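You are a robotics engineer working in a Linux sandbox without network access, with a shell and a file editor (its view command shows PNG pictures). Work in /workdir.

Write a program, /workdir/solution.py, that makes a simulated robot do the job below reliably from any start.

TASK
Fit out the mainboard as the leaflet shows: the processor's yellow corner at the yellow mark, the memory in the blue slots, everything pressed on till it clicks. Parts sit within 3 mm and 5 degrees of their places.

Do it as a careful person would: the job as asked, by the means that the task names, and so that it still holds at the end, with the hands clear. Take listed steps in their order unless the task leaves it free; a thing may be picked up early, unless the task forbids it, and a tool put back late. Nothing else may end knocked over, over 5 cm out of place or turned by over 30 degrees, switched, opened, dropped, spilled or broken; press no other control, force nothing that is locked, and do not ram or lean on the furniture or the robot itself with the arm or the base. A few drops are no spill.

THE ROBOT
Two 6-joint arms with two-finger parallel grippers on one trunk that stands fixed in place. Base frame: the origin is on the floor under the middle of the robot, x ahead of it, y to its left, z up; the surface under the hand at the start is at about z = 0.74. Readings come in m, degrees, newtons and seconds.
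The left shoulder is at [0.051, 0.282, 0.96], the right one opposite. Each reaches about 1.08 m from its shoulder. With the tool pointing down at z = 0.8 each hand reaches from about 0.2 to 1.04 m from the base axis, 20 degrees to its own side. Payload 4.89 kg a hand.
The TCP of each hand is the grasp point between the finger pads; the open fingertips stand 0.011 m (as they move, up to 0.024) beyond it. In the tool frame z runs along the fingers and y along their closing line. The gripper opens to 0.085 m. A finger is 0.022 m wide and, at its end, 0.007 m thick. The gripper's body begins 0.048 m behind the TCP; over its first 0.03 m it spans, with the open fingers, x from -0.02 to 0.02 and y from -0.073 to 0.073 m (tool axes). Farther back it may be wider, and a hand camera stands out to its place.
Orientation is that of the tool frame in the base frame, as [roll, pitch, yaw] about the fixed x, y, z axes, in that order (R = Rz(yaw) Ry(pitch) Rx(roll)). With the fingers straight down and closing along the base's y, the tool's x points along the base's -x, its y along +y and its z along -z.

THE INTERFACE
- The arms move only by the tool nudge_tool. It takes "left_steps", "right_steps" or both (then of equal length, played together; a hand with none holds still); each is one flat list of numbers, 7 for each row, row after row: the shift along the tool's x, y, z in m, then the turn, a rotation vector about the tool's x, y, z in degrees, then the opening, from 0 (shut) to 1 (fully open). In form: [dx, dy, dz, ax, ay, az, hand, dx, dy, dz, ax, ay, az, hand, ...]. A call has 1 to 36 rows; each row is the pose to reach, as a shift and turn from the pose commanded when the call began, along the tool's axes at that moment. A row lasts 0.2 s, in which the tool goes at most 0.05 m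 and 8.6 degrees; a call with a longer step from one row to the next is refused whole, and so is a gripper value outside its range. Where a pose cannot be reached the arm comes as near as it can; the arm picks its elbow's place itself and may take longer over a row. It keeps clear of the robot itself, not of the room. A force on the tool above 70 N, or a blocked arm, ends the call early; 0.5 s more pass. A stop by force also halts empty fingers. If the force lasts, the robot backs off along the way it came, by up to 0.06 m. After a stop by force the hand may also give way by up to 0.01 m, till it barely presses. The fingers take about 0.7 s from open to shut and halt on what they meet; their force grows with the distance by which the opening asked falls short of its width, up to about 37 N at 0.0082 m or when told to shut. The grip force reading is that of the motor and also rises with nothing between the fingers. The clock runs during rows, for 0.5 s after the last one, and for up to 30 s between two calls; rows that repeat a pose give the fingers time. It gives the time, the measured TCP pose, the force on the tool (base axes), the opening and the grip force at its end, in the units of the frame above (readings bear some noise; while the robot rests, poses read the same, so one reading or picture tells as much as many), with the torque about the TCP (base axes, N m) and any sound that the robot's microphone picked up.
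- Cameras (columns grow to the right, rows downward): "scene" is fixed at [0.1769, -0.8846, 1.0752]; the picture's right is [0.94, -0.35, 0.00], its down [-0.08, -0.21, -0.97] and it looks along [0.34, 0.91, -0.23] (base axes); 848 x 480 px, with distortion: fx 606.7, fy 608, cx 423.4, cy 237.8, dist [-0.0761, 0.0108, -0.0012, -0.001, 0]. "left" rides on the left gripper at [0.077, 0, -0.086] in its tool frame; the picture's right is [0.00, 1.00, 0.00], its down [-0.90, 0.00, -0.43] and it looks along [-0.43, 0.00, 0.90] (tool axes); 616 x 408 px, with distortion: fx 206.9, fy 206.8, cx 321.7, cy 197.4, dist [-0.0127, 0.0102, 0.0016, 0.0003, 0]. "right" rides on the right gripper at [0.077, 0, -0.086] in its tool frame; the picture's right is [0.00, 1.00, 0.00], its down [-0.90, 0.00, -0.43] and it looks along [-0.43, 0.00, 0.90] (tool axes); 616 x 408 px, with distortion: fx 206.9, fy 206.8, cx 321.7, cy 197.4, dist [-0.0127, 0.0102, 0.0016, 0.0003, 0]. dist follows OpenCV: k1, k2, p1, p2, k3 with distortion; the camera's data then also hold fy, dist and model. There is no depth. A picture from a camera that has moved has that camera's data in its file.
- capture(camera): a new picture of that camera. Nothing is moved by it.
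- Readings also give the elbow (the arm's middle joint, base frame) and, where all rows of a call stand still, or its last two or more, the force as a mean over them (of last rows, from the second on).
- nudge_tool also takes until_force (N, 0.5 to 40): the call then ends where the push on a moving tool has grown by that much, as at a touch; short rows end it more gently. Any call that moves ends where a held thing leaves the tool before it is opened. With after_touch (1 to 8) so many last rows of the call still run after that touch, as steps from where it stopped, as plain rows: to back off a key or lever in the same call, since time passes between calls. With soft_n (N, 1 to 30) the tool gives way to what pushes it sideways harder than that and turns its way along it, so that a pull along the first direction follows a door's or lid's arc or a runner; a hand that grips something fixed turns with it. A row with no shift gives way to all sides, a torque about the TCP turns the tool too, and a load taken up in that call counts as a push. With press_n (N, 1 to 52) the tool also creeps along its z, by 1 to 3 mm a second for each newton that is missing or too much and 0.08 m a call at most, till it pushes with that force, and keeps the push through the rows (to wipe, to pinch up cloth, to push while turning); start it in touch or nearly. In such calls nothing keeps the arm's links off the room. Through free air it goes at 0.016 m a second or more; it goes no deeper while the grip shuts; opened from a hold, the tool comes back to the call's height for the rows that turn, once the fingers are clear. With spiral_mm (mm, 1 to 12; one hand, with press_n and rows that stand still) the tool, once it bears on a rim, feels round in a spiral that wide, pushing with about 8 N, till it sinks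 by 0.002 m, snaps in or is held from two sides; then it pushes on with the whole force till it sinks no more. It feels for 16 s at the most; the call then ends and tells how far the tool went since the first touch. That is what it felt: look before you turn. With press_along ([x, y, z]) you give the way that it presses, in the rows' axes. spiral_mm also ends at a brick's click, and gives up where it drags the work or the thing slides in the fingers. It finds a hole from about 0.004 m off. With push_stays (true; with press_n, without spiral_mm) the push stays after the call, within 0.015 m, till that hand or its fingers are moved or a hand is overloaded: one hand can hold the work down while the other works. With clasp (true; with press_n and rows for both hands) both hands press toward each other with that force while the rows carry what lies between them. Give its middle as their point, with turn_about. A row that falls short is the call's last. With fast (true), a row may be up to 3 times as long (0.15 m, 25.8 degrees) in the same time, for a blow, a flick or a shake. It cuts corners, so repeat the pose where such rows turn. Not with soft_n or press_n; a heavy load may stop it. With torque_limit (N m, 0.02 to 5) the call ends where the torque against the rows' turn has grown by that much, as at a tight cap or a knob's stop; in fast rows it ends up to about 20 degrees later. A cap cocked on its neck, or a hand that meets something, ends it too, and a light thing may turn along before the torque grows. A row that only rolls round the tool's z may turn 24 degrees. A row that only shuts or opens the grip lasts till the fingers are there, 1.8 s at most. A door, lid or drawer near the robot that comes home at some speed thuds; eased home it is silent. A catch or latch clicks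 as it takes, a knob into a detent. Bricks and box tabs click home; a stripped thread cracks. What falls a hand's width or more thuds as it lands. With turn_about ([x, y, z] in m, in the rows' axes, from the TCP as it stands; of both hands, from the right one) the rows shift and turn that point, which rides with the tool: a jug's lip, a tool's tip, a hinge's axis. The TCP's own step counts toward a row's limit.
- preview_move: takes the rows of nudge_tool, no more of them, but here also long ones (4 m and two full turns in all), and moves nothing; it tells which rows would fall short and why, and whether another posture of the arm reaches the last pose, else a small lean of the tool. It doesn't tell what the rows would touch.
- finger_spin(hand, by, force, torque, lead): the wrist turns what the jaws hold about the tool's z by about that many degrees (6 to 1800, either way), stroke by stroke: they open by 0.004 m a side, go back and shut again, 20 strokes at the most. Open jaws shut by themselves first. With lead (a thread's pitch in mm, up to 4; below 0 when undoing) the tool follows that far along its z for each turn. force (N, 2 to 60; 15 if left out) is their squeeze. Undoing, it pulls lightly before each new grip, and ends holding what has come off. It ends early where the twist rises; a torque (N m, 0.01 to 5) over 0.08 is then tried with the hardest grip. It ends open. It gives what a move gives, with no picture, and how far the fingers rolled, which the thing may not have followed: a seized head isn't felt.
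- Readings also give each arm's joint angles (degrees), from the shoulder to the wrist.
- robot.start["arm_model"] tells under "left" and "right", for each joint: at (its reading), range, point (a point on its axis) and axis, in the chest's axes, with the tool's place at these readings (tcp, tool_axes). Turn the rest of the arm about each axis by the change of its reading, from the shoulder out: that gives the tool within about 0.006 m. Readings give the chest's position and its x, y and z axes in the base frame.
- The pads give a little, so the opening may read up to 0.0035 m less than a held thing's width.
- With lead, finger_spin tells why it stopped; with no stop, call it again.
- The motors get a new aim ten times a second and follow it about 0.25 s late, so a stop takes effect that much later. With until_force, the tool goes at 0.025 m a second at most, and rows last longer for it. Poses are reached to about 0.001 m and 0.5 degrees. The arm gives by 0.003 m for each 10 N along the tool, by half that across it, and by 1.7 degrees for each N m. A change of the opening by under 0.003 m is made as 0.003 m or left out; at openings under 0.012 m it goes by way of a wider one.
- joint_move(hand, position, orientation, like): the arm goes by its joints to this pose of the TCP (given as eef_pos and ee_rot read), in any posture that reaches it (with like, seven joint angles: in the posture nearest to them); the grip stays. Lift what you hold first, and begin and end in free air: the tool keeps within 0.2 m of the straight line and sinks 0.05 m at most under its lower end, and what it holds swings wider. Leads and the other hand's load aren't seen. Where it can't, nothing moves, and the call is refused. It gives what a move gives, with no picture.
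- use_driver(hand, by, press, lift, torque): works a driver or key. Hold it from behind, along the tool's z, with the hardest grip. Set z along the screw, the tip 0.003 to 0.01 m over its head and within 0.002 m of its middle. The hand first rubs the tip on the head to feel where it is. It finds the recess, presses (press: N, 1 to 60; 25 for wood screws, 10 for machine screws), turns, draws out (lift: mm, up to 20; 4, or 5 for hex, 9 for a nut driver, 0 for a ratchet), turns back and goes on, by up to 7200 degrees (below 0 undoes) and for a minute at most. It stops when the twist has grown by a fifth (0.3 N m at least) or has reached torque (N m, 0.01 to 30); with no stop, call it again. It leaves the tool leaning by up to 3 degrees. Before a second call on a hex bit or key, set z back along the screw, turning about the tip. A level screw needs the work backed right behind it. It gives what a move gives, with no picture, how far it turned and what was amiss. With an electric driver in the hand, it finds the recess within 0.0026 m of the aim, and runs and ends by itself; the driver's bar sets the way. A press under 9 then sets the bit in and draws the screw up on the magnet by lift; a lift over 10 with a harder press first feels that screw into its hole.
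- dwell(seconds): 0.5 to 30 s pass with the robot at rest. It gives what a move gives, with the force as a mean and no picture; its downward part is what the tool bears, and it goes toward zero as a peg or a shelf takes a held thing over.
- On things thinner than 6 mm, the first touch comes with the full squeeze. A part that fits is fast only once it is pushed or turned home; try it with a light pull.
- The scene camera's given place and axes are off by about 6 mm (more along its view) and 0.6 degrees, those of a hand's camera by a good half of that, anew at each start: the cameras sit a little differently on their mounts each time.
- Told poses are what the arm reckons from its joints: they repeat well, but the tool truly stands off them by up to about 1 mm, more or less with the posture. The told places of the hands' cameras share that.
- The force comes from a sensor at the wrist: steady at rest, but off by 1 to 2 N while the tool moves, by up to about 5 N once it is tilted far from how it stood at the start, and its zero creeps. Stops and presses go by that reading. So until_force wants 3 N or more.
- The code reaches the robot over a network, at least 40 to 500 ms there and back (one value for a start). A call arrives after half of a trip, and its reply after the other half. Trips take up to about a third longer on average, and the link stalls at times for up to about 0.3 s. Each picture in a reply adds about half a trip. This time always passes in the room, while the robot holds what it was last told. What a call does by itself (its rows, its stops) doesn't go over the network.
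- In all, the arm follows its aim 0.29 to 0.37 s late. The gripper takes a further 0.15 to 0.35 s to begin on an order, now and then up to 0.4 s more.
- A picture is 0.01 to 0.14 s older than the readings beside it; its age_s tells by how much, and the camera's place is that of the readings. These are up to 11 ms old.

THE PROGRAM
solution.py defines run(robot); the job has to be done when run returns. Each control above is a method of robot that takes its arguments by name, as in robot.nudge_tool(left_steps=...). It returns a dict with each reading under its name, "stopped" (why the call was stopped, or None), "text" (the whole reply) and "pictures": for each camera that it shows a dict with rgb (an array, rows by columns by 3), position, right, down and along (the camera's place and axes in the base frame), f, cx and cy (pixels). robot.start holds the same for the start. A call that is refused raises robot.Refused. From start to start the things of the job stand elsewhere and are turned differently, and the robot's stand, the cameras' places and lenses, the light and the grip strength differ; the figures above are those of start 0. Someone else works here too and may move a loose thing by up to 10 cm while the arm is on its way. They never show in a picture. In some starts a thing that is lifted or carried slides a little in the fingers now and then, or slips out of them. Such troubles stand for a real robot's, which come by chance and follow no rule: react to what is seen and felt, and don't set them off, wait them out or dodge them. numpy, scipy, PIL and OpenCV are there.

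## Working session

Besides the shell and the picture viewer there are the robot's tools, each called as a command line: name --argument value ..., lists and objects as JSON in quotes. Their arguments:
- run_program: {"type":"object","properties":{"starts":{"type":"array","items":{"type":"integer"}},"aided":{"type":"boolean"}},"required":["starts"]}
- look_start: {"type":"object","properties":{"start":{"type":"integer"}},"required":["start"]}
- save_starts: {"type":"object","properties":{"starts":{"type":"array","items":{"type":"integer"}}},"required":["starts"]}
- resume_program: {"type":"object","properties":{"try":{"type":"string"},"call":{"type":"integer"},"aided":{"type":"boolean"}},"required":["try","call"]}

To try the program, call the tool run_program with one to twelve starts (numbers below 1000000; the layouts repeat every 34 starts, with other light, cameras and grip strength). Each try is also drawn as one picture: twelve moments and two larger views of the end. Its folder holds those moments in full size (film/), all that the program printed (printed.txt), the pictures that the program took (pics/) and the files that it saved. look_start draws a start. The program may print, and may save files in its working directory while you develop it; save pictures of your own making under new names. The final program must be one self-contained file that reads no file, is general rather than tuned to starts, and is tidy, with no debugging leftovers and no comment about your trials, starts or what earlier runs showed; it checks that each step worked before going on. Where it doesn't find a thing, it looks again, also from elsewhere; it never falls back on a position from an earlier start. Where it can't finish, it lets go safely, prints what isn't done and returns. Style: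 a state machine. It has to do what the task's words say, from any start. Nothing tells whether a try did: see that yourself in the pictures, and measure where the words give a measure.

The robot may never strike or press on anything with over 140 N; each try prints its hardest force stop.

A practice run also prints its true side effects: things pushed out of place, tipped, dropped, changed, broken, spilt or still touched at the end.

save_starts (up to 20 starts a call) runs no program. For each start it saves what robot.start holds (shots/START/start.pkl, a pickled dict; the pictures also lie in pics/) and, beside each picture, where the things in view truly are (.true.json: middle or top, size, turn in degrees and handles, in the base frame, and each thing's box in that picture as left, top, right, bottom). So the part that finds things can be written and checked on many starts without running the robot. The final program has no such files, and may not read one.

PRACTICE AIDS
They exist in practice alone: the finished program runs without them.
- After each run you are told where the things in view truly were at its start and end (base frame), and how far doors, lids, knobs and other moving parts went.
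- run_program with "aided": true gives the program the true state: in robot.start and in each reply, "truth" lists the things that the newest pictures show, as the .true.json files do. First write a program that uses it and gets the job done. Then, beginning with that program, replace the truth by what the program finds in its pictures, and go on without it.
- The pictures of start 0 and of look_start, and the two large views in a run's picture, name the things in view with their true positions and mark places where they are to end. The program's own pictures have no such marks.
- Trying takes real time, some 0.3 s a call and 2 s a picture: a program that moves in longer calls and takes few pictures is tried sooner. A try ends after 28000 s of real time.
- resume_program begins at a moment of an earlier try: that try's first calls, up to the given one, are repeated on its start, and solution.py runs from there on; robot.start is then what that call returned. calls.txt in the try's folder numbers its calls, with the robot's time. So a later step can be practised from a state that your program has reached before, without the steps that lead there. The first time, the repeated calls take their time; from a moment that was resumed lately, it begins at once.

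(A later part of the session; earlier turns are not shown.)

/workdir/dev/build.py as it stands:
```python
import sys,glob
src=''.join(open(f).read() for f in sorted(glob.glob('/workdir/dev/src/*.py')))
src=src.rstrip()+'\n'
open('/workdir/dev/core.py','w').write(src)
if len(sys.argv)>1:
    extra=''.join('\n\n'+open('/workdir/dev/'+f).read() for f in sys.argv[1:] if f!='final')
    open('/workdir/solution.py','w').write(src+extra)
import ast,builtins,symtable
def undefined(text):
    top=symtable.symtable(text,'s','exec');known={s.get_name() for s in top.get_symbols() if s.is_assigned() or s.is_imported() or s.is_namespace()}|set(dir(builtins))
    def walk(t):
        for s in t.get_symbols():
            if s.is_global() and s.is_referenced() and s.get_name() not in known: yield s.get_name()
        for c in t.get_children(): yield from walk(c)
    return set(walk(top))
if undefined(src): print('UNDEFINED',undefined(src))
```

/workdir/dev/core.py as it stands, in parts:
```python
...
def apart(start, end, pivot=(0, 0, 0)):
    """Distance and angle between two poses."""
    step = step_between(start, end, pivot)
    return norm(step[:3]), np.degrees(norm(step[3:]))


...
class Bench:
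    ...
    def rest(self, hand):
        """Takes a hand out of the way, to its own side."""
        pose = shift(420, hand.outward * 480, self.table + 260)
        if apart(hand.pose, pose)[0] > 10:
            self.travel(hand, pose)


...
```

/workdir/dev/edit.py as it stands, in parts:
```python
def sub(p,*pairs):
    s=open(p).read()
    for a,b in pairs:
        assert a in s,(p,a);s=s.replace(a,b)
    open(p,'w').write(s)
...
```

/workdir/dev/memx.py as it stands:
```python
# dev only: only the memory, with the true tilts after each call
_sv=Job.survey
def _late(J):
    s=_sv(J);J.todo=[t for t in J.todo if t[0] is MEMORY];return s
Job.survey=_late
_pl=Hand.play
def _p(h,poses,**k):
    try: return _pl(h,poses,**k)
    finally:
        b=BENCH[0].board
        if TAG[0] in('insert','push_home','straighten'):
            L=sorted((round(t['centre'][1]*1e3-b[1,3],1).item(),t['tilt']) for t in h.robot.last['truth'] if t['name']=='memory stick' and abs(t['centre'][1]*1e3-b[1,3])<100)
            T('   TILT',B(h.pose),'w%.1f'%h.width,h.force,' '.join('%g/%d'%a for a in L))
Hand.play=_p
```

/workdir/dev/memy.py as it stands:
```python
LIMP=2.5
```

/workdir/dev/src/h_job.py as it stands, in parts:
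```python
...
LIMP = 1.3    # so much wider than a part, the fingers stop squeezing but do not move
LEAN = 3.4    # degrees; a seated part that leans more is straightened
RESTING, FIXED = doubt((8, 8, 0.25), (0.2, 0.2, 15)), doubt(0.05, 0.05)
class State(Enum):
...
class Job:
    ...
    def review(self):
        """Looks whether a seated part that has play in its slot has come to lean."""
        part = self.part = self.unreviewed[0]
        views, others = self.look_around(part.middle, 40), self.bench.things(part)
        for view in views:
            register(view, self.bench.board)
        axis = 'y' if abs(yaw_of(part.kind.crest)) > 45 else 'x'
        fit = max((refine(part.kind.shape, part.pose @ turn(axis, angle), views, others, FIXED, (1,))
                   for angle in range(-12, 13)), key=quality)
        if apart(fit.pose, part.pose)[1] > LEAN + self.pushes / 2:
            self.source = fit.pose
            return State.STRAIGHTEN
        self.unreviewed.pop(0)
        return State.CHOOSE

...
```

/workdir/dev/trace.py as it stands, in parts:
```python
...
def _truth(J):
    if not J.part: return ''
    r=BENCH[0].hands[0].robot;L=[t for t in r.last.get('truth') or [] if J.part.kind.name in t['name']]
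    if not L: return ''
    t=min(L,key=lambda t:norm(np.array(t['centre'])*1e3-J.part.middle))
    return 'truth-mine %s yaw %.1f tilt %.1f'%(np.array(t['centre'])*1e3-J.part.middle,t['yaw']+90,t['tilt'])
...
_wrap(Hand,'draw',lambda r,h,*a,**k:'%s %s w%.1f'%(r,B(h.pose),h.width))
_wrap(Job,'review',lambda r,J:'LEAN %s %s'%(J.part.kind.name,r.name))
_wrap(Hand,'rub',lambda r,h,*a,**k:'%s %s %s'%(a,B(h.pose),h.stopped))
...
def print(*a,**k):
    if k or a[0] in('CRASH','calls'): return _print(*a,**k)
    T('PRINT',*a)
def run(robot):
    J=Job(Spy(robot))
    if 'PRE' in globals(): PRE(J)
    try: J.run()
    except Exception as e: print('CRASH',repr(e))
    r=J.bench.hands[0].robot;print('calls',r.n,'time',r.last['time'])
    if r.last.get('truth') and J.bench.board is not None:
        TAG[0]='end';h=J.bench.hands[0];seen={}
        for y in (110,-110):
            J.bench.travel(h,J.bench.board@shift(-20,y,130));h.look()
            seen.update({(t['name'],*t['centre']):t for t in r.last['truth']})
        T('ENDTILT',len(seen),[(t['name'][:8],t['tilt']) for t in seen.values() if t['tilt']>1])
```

View /tmp/m.png

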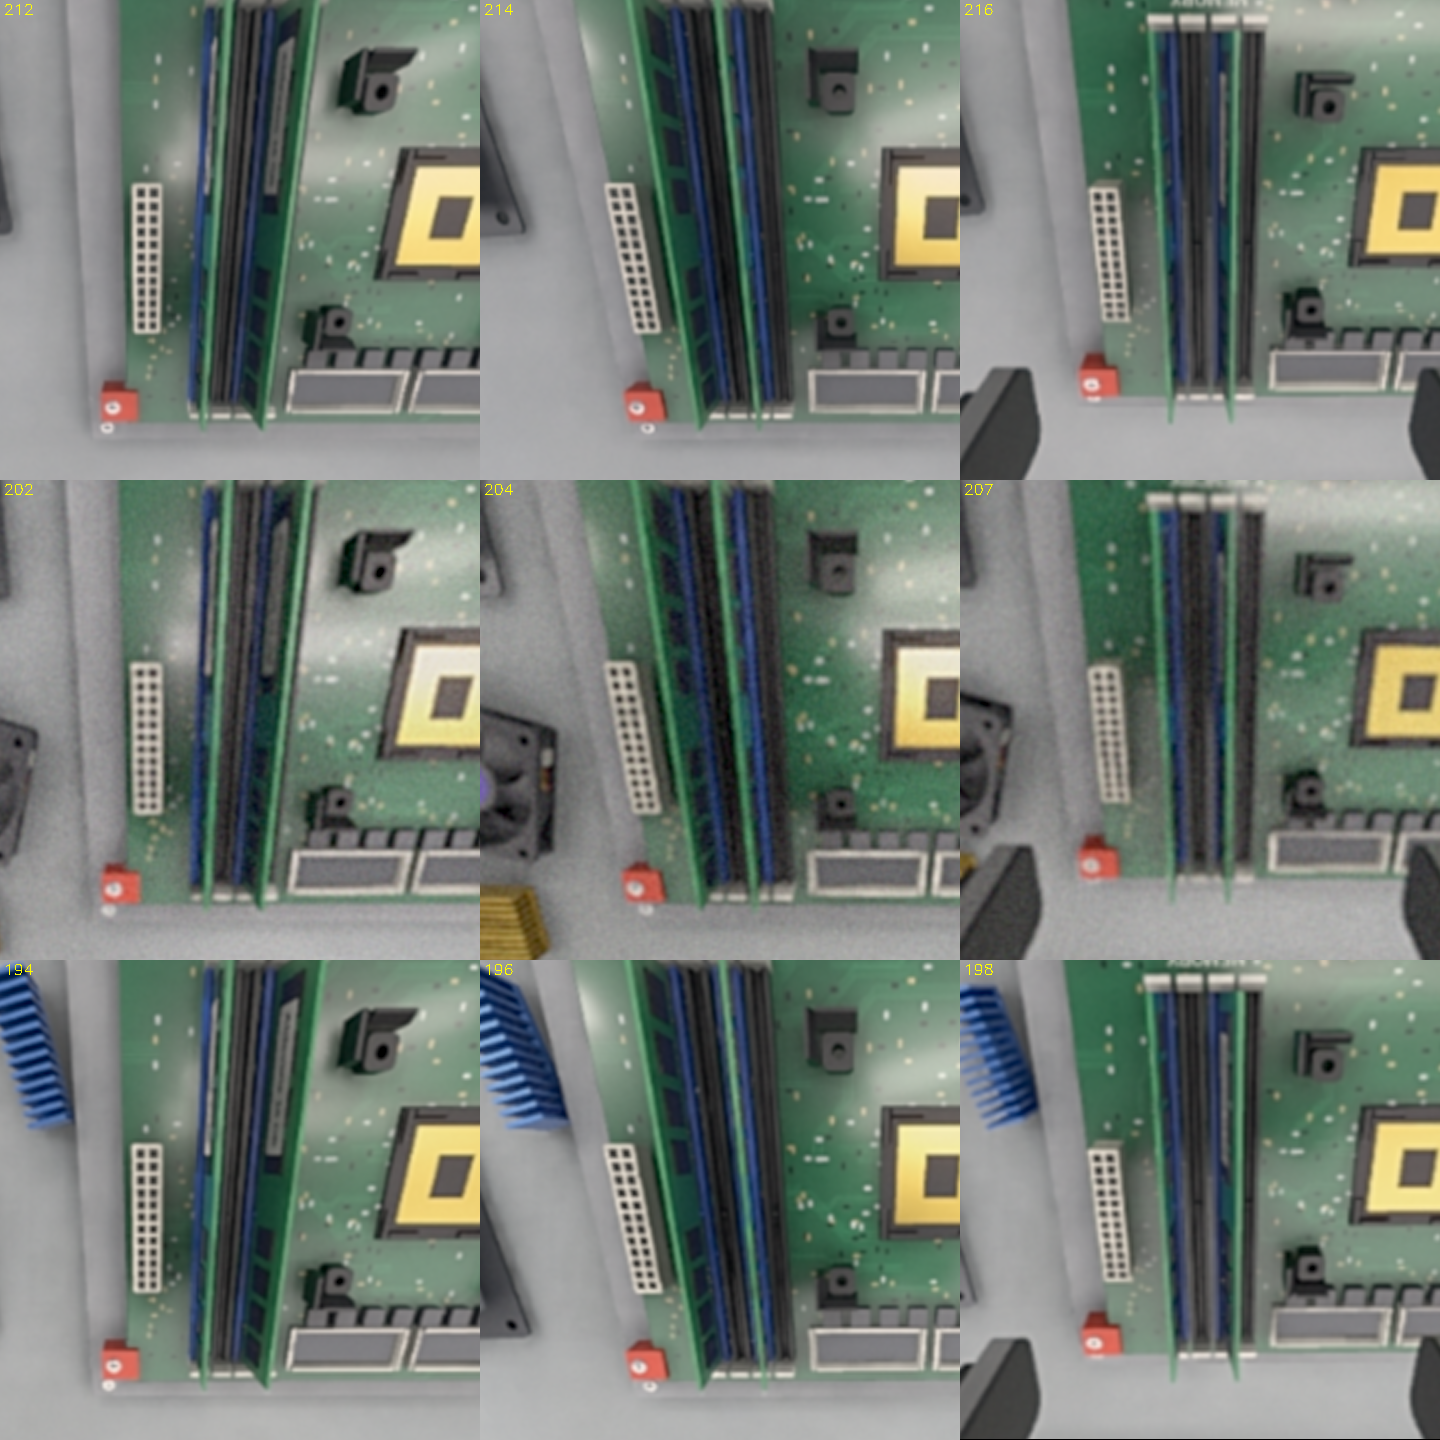

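```bash
cd /workdir/dev; python3 - <<'EOF'
from edit import *
sub('src/h_job.py',("LEAN = 3.4 ","LEAN = 3.2 "),
("for angle in range(-12, 13)), key","for angle in np.linspace(-12, 12, 49)), key"),
("""        if apart(fit.pose, part.pose)[1] > LEAN + self.pushes / 2:
            self.source = fit.pose
            return State.STRAIGHTEN
""","""        lean, self.source = apart(fit.pose, part.pose)[1], fit.pose
        if lean > LEAN and self.pushes < 3:
            return State.STRAIGHTEN
        if lean > LEAN:
            print(f'the {part.kind.name} still leans by {lean:.0f} degrees')
"""))
sub('trace.py',("'LEAN %s %s'%(J.part.kind.name,r.name)","'LEAN %s %s %.1f %s'%(J.part.kind.name,r.name,apart(J.source,J.part.pose)[1],_truth(J))"),
("TAG[0]='end';h=J.bench.hands[0];seen={}","TAG[0]='end';h=J.bench.hands[0];seen={};J.bench.rest(h.other)"))
EOF
python3 build.py harness.py trace.py memx.py memy.py
```

```text
(no output)
```

run_program --starts '[144,147,143]' --aided true

```text
start 144: the program ran to its end; ended at 387 s after 204 calls; force stops 0; side effects: none; picture: runs/028_start144/film.png
truly, at the start (base frame, m): processor middle [0.408, -0.204, 0.756], turned -79.0 degrees; processor heat sink middle [0.52, -0.197, 0.758], turned -91.0 degrees; coin cell middle [0.412, -0.256, 0.756], turned -86.0 degrees; push pin middle [0.523, -0.325, 0.762], turned -90.0 degrees; push pin middle [0.563, -0.325, 0.762], turned -90.0 degrees; push pin middle [0.603, -0.325, 0.762], turned -90.0 degrees; push pin middle [0.643, -0.325, 0.762], turned -90.0 degrees; cooler fan middle [0.632, -0.186, 0.747], turned 163.0 degrees; memory stick middle [0.623, 0.319, 0.76], turned -90.0 degrees; memory stick middle [0.623, 0.283, 0.76], turned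 -90.0 degrees; memory stick middle [0.623, 0.247, 0.76], turned -90.0 degrees; memory stick middle [0.623, 0.211, 0.76], turned -90.0 degrees; red video card middle [0.474, 0.273, 0.784], turned -90.0 degrees; blue network card middle [0.416, 0.285, 0.784], turned -90.0 degrees; security module middle [0.418, 0.197, 0.757], turned -90.0 degrees; narrow heat sink middle [0.386, -0.015, 0.752], turned 40.0 degrees
truly, at the end (base frame, m): processor middle [0.408, -0.204, 0.756], turned -79.0 degrees; processor heat sink middle [0.52, -0.197, 0.758], turned -91.0 degrees; coin cell middle [0.412, -0.256, 0.756], turned -86.0 degrees; push pin middle [0.523, -0.325, 0.762], turned -90.0 degrees; push pin middle [0.563, -0.325, 0.762], turned -90.0 degrees; push pin middle [0.603, -0.325, 0.762], turned -90.0 degrees; push pin middle [0.643, -0.325, 0.762], turned -90.0 degrees; cooler fan middle [0.632, -0.186, 0.747], turned 163.0 degrees; memory stick middle [0.605, 0.102, 0.778], turned -90.0 degrees; memory stick middle [0.605, 0.083, 0.778], turned -90.0 degrees; memory stick middle [0.605, -0.081, 0.778], turned -90.0 degrees; memory stick middle [0.605, -0.061, 0.778], turned -90.0 degrees; red video card middle [0.474, 0.273, 0.784], turned -90.0 degrees; blue network card middle [0.416, 0.285, 0.784], turned -90.0 degrees; security module middle [0.418, 0.197, 0.757], turned -90.0 degrees; narrow heat sink middle [0.386, -0.015, 0.752], turned 40.0 degrees
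calls 200 time 380.6

start 147: the program ran to its end; ended at 439 s after 242 calls; force stops 0; side effects: none; picture: runs/028_start147/film.png
truly, at the start (base frame, m): processor middle [0.513, -0.249, 0.756], turned -90.0 degrees; processor heat sink middle [0.726, -0.271, 0.758], turned -88.0 degrees; coin cell middle [0.511, -0.297, 0.751], turned -97.0 degrees; push pin middle [0.623, -0.375, 0.762], turned -90.0 degrees; push pin middle [0.663, -0.375, 0.762], turned -90.0 degrees; push pin middle [0.703, -0.375, 0.762], turned -90.0 degrees; push pin middle [0.743, -0.375, 0.762], turned -90.0 degrees; cooler fan middle [0.615, -0.277, 0.747], turned -105.0 degrees; memory stick middle [0.723, 0.269, 0.76], turned -90.0 degrees; memory stick middle [0.723, 0.233, 0.76], turned -90.0 degrees; memory stick middle [0.723, 0.197, 0.76], turned -90.0 degrees; memory stick middle [0.723, 0.161, 0.76], turned -90.0 degrees; red video card middle [0.574, 0.223, 0.784], turned -90.0 degrees; blue network card middle [0.516, 0.235, 0.784], turned -90.0 degrees; security module middle [0.518, 0.147, 0.757], turned -90.0 degrees; narrow heat sink middle [0.498, -0.103, 0.752], turned 132.0 degrees
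truly, at the end (base frame, m): processor middle [0.513, -0.249, 0.756], turned -90.0 degrees; processor heat sink middle [0.726, -0.271, 0.758], turned -88.0 degrees; coin cell middle [0.511, -0.297, 0.751], turned -97.0 degrees; push pin middle [0.623, -0.375, 0.762], turned -90.0 degrees; push pin middle [0.663, -0.375, 0.762], turned -90.0 degrees; push pin middle [0.703, -0.375, 0.762], turned -90.0 degrees; push pin middle [0.743, -0.375, 0.762], turned -90.0 degrees; cooler fan middle [0.615, -0.277, 0.747], turned -105.0 degrees; memory stick middle [0.705, 0.051, 0.778], turned -90.0 degrees; memory stick middle [0.705, 0.032, 0.778], turned -90.0 degrees; memory stick middle [0.705, -0.131, 0.778], turned -90.0 degrees; memory stick middle [0.705, -0.112, 0.778], turned -90.0 degrees; red video card middle [0.574, 0.223, 0.784], turned -90.0 degrees; blue network card middle [0.516, 0.235, 0.784], turned -90.0 degrees; security module middle [0.518, 0.147, 0.757], turned -90.0 degrees; narrow heat sink middle [0.498, -0.103, 0.752], turned 132.0 degrees
calls 238 time 432.4

start 143: the program ran to its end; ended at 508 s after 221 calls; force stops 0; side effects: none; picture: runs/028_start143/film.png
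truly, at the start (base frame, m): processor middle [0.412, -0.149, 0.756], turned -88.0 degrees; processor heat sink middle [0.564, -0.155, 0.758], turned 4.0 degrees; coin cell middle [0.413, -0.209, 0.756], turned -90.0 degrees; push pin middle [0.523, -0.275, 0.762], turned -90.0 degrees; push pin middle [0.563, -0.275, 0.762], turned -90.0 degrees; push pin middle [0.603, -0.275, 0.762], turned -90.0 degrees; push pin middle [0.643, -0.275, 0.762], turned -90.0 degrees; cooler fan middle [0.418, -0.303, 0.747], turned 133.0 degrees; memory stick middle [0.623, 0.369, 0.76], turned -90.0 degrees; memory stick middle [0.623, 0.333, 0.76], turned -90.0 degrees; memory stick middle [0.623, 0.297, 0.76], turned -90.0 degrees; memory stick middle [0.623, 0.261, 0.76], turned -90.0 degrees; red video card middle [0.474, 0.323, 0.784], turned -90.0 degrees; blue network card middle [0.416, 0.335, 0.784], turned -90.0 degrees; security module middle [0.418, 0.247, 0.757], turned -90.0 degrees; narrow heat sink middle [0.363, 0.255, 0.752], turned 62.0 degrees
truly, at the end (base frame, m): processor middle [0.412, -0.149, 0.756], turned -88.0 degrees; processor heat sink middle [0.564, -0.155, 0.758], turned 4.0 degrees; coin cell middle [0.413, -0.209, 0.756], turned -90.0 degrees; push pin middle [0.523, -0.275, 0.762], turned -90.0 degrees; push pin middle [0.563, -0.275, 0.762], turned -90.0 degrees; push pin middle [0.603, -0.275, 0.762], turned -90.0 degrees; push pin middle [0.643, -0.275, 0.762], turned -90.0 degrees; cooler fan middle [0.418, -0.303, 0.747], turned 133.0 degrees; memory stick middle [0.605, 0.15, 0.779], turned -90.0 degrees; memory stick middle [0.605, 0.132, 0.778], turned -90.0 degrees; memory stick middle [0.605, -0.031, 0.778], turned -90.0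 degrees; memory stick middle [0.605, -0.012, 0.778], turned -90.0 degrees; red video card middle [0.474, 0.323, 0.784], turned -90.0 degrees; narrow heat sink middle [0.363, 0.255, 0.752], turned 62.0 degrees; narrow heat sink middle [0.393, 0.097, 0.752], turned -157.0 degrees; square heat sink middle [0.715, -0.231, 0.748], turned 150.0 degrees
calls 216 time 498.3
```

```bash
cd /workdir; for r in runs/028*; do echo $r; grep -E "!!|ENDTILT|LEAN" $r/trace.txt | cut -c1-160; done; grep -A16 -m1 "== straighten" runs/028_start147/trace.txt | cut -c1-150
```

```text
runs/028_start143
 160    387    review LEAN memory stick STRAIGHTEN 6.0 truth-mine [-0.8  1.4 -0.9] yaw 0.0 tilt 7.0
 176    417    review LEAN memory stick CHOOSE 0.5 truth-mine [-0.8  0.4 -0.9] yaw 0.0 tilt 1.0
 182    427    review LEAN memory stick CHOOSE 2.0 truth-mine [-0.8  0.4 -0.9] yaw 0.0 tilt 1.0
 190    445    review LEAN memory stick STRAIGHTEN 8.5 truth-mine [-0.8 -1.6 -0.9] yaw 0.0 tilt 9.0
 205    474    review LEAN memory stick CHOOSE 1.0 truth-mine [-0.8  0.4 -0.9] yaw 0.0 tilt 0.0
 211    484    review LEAN memory stick CHOOSE 1.5 truth-mine [-0.8 -0.6  0.1] yaw 0.0 tilt 2.0
 221    507 ENDTILT 16 [('memory s', 2)]
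runs/028_start144
 162    320    review LEAN memory stick CHOOSE 2.5 truth-mine [ 0.1  0.2 -1.5] yaw 0.0 tilt 3.0
 168    327    review LEAN memory stick CHOOSE 1.5 truth-mine [ 0.  -0.8 -1.5] yaw 0.0 tilt 0.0
 175    340    review LEAN memory stick STRAIGHTEN 6.0 truth-mine [ 0.5 -1.8 -1.5] yaw 0.0 tilt 7.0
 190    363    review LEAN memory stick CHOOSE 2.0 truth-mine [ 0.5  0.2 -1.5] yaw 0.0 tilt 2.0
 196    370    review LEAN memory stick CHOOSE 2.5 truth-mine [ 0.5  0.2 -1.5] yaw 0.0 tilt 1.0
 204    387 ENDTILT 16 [('memory s', 2), ('memory s', 3)]
runs/028_start147
 130    255 !! Setback('it stands 15.1 mm above its seat')  ['[41.6 71.4 67.2 y-0.0 t0.4]', '[-242.7 -441.3 240.7 y0.3 t0.1]']
 178    344    review LEAN memory stick STRAIGHTEN 7.0 truth-mine [-0.2  1.2 -0.8] yaw 0.0 tilt 8.0
 195    367    review LEAN memory stick CHOOSE 2.5 truth-mine [-0.2 -0.8 -0.8] yaw 0.0 tilt 1.0
 201    374    review LEAN memory stick CHOOSE 2.5 truth-mine [-0.2 -0.8 -0.8] yaw 0.0 tilt 0.0
 210    389    review LEAN memory stick STRAIGHTEN 9.5 truth-mine [-0.4 -2.8 -0.8] yaw 0.0 tilt 10.0
 228    414    review LEAN memory stick CHOOSE 1.5 truth-mine [-0.4 -0.8 -0.8] yaw 0.0 tilt 2.0
 234    421    review LEAN memory stick CHOOSE 0.5 truth-mine [-0.4 -0.8 -0.8] yaw 0.0 tilt 0.0
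 242    439 ENDTILT 16 [('coin cel', 40), ('memory s', 2)]
 178    344 == straighten memory stick
 179    347    TILT [42.2 -68.1 77.4 y0.2 t0.2] w10.0 [ 0.1  0.5 -0.1] -91.8/0 -70.8/8 69.2/10 90.2/0
 180    347    register [-0.2  0.1 -0.1]
 181    348    TILT [42.0 -68.4 65.0 y-0.2 t0.4] w10.0 [ 0.5  0.1 -0.3] -91.8/0 -70.8/8 69.2/10 90.2/0
 182    350    TILT [42.1 -68.3 65.1 y-0.2 t0.3] w10.0 [ 0.4  0.1 -0.5] -91.8/0 -70.8/8 69.2/10 90.2/0
 183    352    TILT [41.9 -68.3 52.6 y-0.2 t0.3] w10.0 [0.4 0.4 0. ] -91.8/0 -70.8/8 69.2/10 90.2/0
 183    352    feel r 12 5N -> False [41.9 -68.3 52.6 y-0.2 t0.3] F[0.4 0.4 0. ] w10.0 clicks 0
 184    354    TILT [41.9 -68.4 52.6 y0.0 t0.4] w3.6 [ 0.4 -0.6  0.4] -91.8/0 -70.8/8 69.2/10 90.2/0
 184    354    grip r 0.0 -> 3.6 F[ 0.4 -0.6  0.4]
 185    355    TILT [41.9 -71.1 53.1 y0.1 t0.4] w3.6 [-1.4  2.4  0.2] -91.8/0 -71.8/2 69.2/10 90.2/0
 186    356    TILT [42.1 -72.3 53.0 y0.1 t0.5] w3.6 [-0.8  3.5  0.1] -91.8/0 -72.8/0 69.2/10 90.2/0
 187    357    TILT [42.1 -72.5 53.0 y-0.1 t0.4] w3.6 [-2.6  1.9  0. ] -91.8/0 -72.8/1 69.2/10 90.2/0
 188    359    TILT [43.1 -72.6 52.8 y-0.1 t0.5] w10.0 [ 0.1  0.3 -0.2] -91.8/0 -72.8/1 69.2/10 90.2/0
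 188    359    grip r 9.6 -> 10.0 F[ 0.1  0.3 -0.2]
 189    361    TILT [43.6 -72.4 97.8 y-0.1 t0.5] w10.0 [ 0.4  0.  -0.3] -91.8/0 -72.8/1 69.2/10 90.2/0
 189    361    feel r 45 20N -> False [43.6 -72.4 97.8 y-0.1 t0.5] F[ 0.4  0.  -0.3] w10.0 clicks 0
 189    361    end cpu 0.1 [42.0 -72.0 2.5 y0.0 t0.0] truth-mine [-0.2 -0.8 -0.8] yaw 0.0 tilt 1.0
```

```bash
cd /workdir; awk '$1>=138 && $1<=156' runs/028_start143/trace.txt | cut -c1-150; awk '$1>=120 && $1<=150' runs/028_start147/trace.txt | grep -v TILT| cut -c1-150
```

```text
 138    338    feel l 45 5N -> False [59.9 309.1 28.9 y-0.1 t0.1] F[0.2 0.1 0.4] w25.2 clicks 3
 139    340    grip l 0.0 -> 3.6 F[0.2 0.3 0.1]
 140    344    draw True [60.0 309.2 58.8 y-0.1 t0.1] w3.6
 140    344    plan_route l(w3.6 o8 y0 t0 c1.0+0.0)=>l(w3.6 o8 y0 t0 c1.0+0.0)
 140    344    end cpu 0.5 [59.7 309.5 13.9 y-0.2 t0.1] truth-mine [-0.6 -0.1 -0.4] yaw 0.0 tilt 1.0
 140    344 == insert memory stick
 141    346    TILT [59.5 309.1 98.9 y-0.1 t0.1] w3.6 [ 0.5 -0.7 -0.3] -90.6/1 -70.6/7 72.4/0
 142    350    TILT [43.3 90.8 98.1 y0.4 t0.3] w3.6 [ 0.1  0.5 -0.1] -90.6/1 -70.6/7 72.4/0 90.4/1
 143    352    TILT [41.9 90.3 74.8 y-0.1 t0.2] w3.6 [ 1.2 -0.5 -0.3] -90.6/1 -70.6/7 72.4/0 90.4/0
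 144    352    register [-0.1 -0.2  0.2]
 145    354    TILT [42.0 91.3 67.2 y-0.1 t0.2] w3.6 [0.2 0.  0.1] -90.6/1 -70.6/7 72.4/0 91.4/0
 146    356    TILT [42.1 91.4 67.3 y0.4 t0.4] w3.6 [ 0.5 -0.2  0.3] -90.6/1 -70.6/7 72.4/0 91.4/0
 147    357    TILT [42.6 90.9 67.0 y-0.1 t0.4] w3.6 [ 0.  -0.2  0.1] -90.6/1 -70.6/7 72.4/0 90.4/0
 148    361    TILT [41.9 90.0 52.0 y-0.1 t0.4] w3.6 [ 0.3 -0.5 -2.2] -90.6/1 -70.6/7 72.4/0 90.4/0
 148    361    feel l 28 9N -> True [41.9 90.0 52.0 y-0.1 t0.4] F[ 0.3 -0.5 -2.2] w3.6 clicks 3
 149    363    TILT [41.9 90.1 51.6 y-0.1 t0.4] w3.6 [-0.8 -0.1 -0.4] -90.6/1 -70.6/7 72.4/0 90.4/0
 149    363    feel l 15 14N -> True [41.9 90.1 51.6 y-0.1 t0.4] F[-0.8 -0.1 -0.4] w3.6 clicks 3
 150    366    TILT [41.7 90.9 48.5 y-0.1 t0.4] w3.6 [-1.3  0.3  0.5] -90.6/1 -70.6/7 72.4/0 91.4/1
 150    366    feel l 19 21N -> True [41.7 90.9 48.5 y-0.1 t0.4] F[-1.3  0.3  0.5] w3.6 clicks 4
 151    368    TILT [42.3 90.9 49.5 y-0.2 t0.5] w5.6 [ 0.  -0.3  0.4] -90.6/1 -70.6/7 70.4/9 90.4/2
 151    368    grip l 6.1 -> 5.6 F[ 0.  -0.3  0.4]
 152    371    TILT [42.8 90.7 93.9 y-0.2 t0.5] w5.6 [-0.2 -0.3  0. ] -90.6/1 -70.6/7 70.4/9 90.4/2
 152    371    feel l 45 20N -> False [42.8 90.7 93.9 y-0.2 t0.5] F[-0.2 -0.3  0. ] w5.6 clicks 4
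 152    371    end cpu 0.1 [42.0 91.0 2.5 y0.0 t0.0] truth-mine [-0.8 -0.6  0.1] yaw 0.0 tilt 2.0
 152    371 == choose memory stick
 152    371 == review memory stick
 120    238    feel l 45 5N -> False [59.1 273.0 25.3 y0.1 t0.1] F[ 0.4 -0.2  1. ] w25.2 clicks 2
 121    240    grip l 0.0 -> 3.6 F[ 0.3 -2.6  0.7]
 122    243    draw True [60.0 273.6 55.1 y-0.0 t0.2] w3.6
 122    243    plan_route l(w3.6 o8 y0 t0 c0.0+0.0)=>l(w3.6 o8 y0 t0 c0.0+0.0)
 122    243    end cpu 0.5 [60.3 274.2 13.8 y-0.2 t0.2] truth-mine [  0.1  -0.9 -11.1] yaw 0.0 tilt 0.0
 122    243 == insert memory stick
 126    250    register [ 0.1 -0.1 -0.1]
 129    254    feel l 28 9N -> True [41.7 71.3 59.1 y-0.0 t0.3] F[ 0.8 -0.5  0.8] w3.6 clicks 2
 130    255 !! Setback('it stands 15.1 mm above its seat')  ['[41.6 71.4 67.2 y-0.0 t0.4]', '[-242.7 -441.3 240.7 y0.3 t0.1]']
 130    255    end cpu 0.1 [41.9 72.0 25.9 y-0.2 t0.3] truth-mine [ -0.3  -0.8 -11.2] yaw 0.0 tilt 0.0
 130    255 PRINT memory stick, INSERT: it stands 15.1 mm above its seat
 130    255 == recover memory stick
 131    258    draw True [41.3 71.4 92.1 y-0.0 t0.4] w3.6
 131    258    end cpu 0.0 [41.6 72.0 50.8 y-0.2 t0.3] truth-mine [ -0.   -0.8 -11.1] yaw 0.0 tilt 0.0
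 131    258 == measure memory stick
 135    264    register [0.2 0.2 0.2]
 135    264    register [-0.2  0.2 -0. ]
 136    268    fit_in_hand change [ -0.   -0.  -10.    0.1  -0.3   0. ] q0.35
 136    268    plan_route l(w3.6 o8 y0 t0 c0.0+0.0)=>l(w3.6 o8 y0 t0 c0.0+0.0)
 136    268    end cpu 1.4 [-64.9 -0.3 79.5 y-35.0 t0.4] truth-mine [-0.3 -0.6 -0.8] yaw -35.0 tilt 0.0
 136    268 == insert memory stick
 139    273    register [ 0.2 -0.   0.1]
 142    278    feel l 28 9N -> True [41.5 71.3 59.0 y-0.0 t0.1] F[-0.1 -0.3  1.3] w3.6 clicks 2
 143    280    feel l 15 14N -> True [41.5 70.9 58.1 y-0.0 t0.1] F[ 0.5 -0.5  0.8] w3.6 clicks 2
 144    283    feel l 19 21N -> True [41.4 71.1 54.1 y-0.0 t0.2] F[-0.1 -0.6  0.4] w3.6 clicks 3
 145    285    grip l 6.1 -> 6.4 F[ 0.4 -0.2  0.5]
 146    288    feel l 45 20N -> False [41.6 71.4 98.6 y0.1 t0.2] F[ 0.2 -0.2  0.3] w6.4 clicks 3
 146    288    end cpu 0.1 [42.0 72.0 2.5 y0.0 t0.0] truth-mine [-0.4 -0.8 -0.8] yaw 0.0 tilt 0.0
 146    288 == choose memory stick
 146    288 == locate memory stick
```

```bash
cd /workdir/dev; cat mk; nproc; time ./mk plain 0 34 2>&1 | tail -20
```

```text
#!/bin/bash
# mk mode first last
cd /workdir/dev; python3 build.py; export OMP_NUM_THREADS=1 OPENBLAS_NUM_THREADS=1; m=$(( ($2+$3)/2 ))
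timeout 560 python3 mock.py $1 $2 $m > /tmp/a.txt 2>&1 & timeout 560 python3 mock.py $1 $m $3 > /tmp/b.txt 2>&1; wait
cat /tmp/a.txt /tmp/b.txt | sed -E 's/[a-z ]+, PICK: the fingers cannot get at it;//g; s/ +/ /g; s/heat sink//g' | cut -c1-${4:-230} | head -${5:-25}
2
5 [ 150. -150.] 468 8s the memory stick still leans by 12 degrees; the security module still leans by 12 degrees; the network card still leans by 12 degrees; the video card still leans by 12 degrees
6 [ 150. -150.] 465 8s the memory stick still leans by 12 degrees; the security module still leans by 12 degrees; the network card still leans by 12 degrees; the video card still leans by 12 degrees
7 [50. 0.] 461 8s the memory stick still leans by 12 degrees; the security module still leans by 12 degrees; the network card still leans by 12 degrees; the video card still leans by 12 degrees
8 [ 50. -50.] 463 8s the memory stick still leans by 12 degrees; the security module still leans by 12 degrees; the network card still leans by 12 degrees; the video card still leans by 12 degrees
9 [150. 0.] 471 8s the memory stick still leans by 12 degrees; the security module still leans by 12 degrees; the network card still leans by 12 degrees; the video card still leans by 12 degrees
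10 [ 50. -50.] 462 8s the memory stick still leans by 12 degrees; the security module still leans by 12 degrees; the network card still leans by 12 degrees; the video card still leans by 12 degrees
11 [ 150. -100.] 465 8s the memory stick still leans by 12 degrees; the security module still leans by 12 degrees; the network card still leans by 12 degrees; the video card still leans by 12 degrees
12 [ 150. -100.] 465 8s the memory stick still leans by 12 degrees; the security module still leans by 12 degrees; the network card still leans by 12 degrees; the video card still leans by 12 degrees
13 [ 150. -100.] 467 8s the memory stick still leans by 12 degrees; the security module still leans by 12 degrees; the network card still leans by 12 degrees; the video card still leans by 12 degrees
14 [100. 50.] 460 7s the memory stick still leans by 12 degrees; the security module still leans by 12 degrees; the network card still leans by 12 degrees; the video card still leans by 12 degrees
15 [100. 0.] 469 8s the memory stick still leans by 12 degrees; the security module still leans by 12 degrees; the network card still leans by 12 degrees; the video card still leans by 12 degrees
16 [0. 0.] 460 7s the memory stick still leans by 12 degrees; the security module still leans by 12 degrees; the network card still leans by 12 degrees; the video card still leans by 12 degrees
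17 [100. -50.] 464 11s the memory stick still leans by 12 degrees; the security module still leans by 12 degrees; the network card still leans by 12 degrees; the video card still leans by 12 degrees
18 [200. 50.] 463 8s the memory stick still leans by 12 degrees; the security module still leans by 12 degrees; the network card still leans by 12 degrees; the video card still leans by 12 degrees
19 [ 50. -100.] 466 8s the memory stick still leans by 12 degrees; the security module still leans by 12 degrees; the network card still leans by 12 degrees; the video card still leans by 12 degrees
20 [100. 0.] 466 7s the memory stick still leans by 12 degrees; the security module still leans by 12 degrees; the network card still leans by 12 degrees; the video card still leans by 12 degrees
21 [ 50. -50.] 463 8s the memory stick still leans by 12 degrees; the security module still leans by 12 degrees; the network card still leans by 12 degrees; the video card still leans by 12 degrees
22 [ 0. -150.] 465 8s the memory stick still leans by 12 degrees; the security module still leans by 12 degrees; the network card still leans by 12 degrees; the video card still leans by 12 degrees
23 [ 0. -100.] 469 8s the memory stick still leans by 12 degrees; the security module still leans by 12 degrees; the network card still leans by 12 degrees; the video card still leans by 12 degrees
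24 [100. 0.] 464 8s the memory stick still leans by 12 degrees; the security module still leans by 12 degrees; the network card still leans by 12 degrees; the video card still leans by 12 degrees
real	2m16.569s
user	4m27.331s
sys	0m0.142s
```

```bash
cd /workdir/dev; grep -vE "8s|7s|9s|1[0-9]s" /tmp/a.txt /tmp/b.txt | head -5; grep -c STRAIGHTEN /tmp/a.txt /tmp/b.txt; python3 - <<'EOF'
from edit import *
sub('src/h_job.py',("for angle in np.linspace(-12, 12, 49)), key","for angle in sorted(np.linspace(-12, 12, 49), key=abs)), key"))
EOF
./mk plain 0 34 2>&1 | tail; python3 build.py harness.py trace.py
```

```text
/tmp/a.txt:0
/tmp/b.txt:0
```

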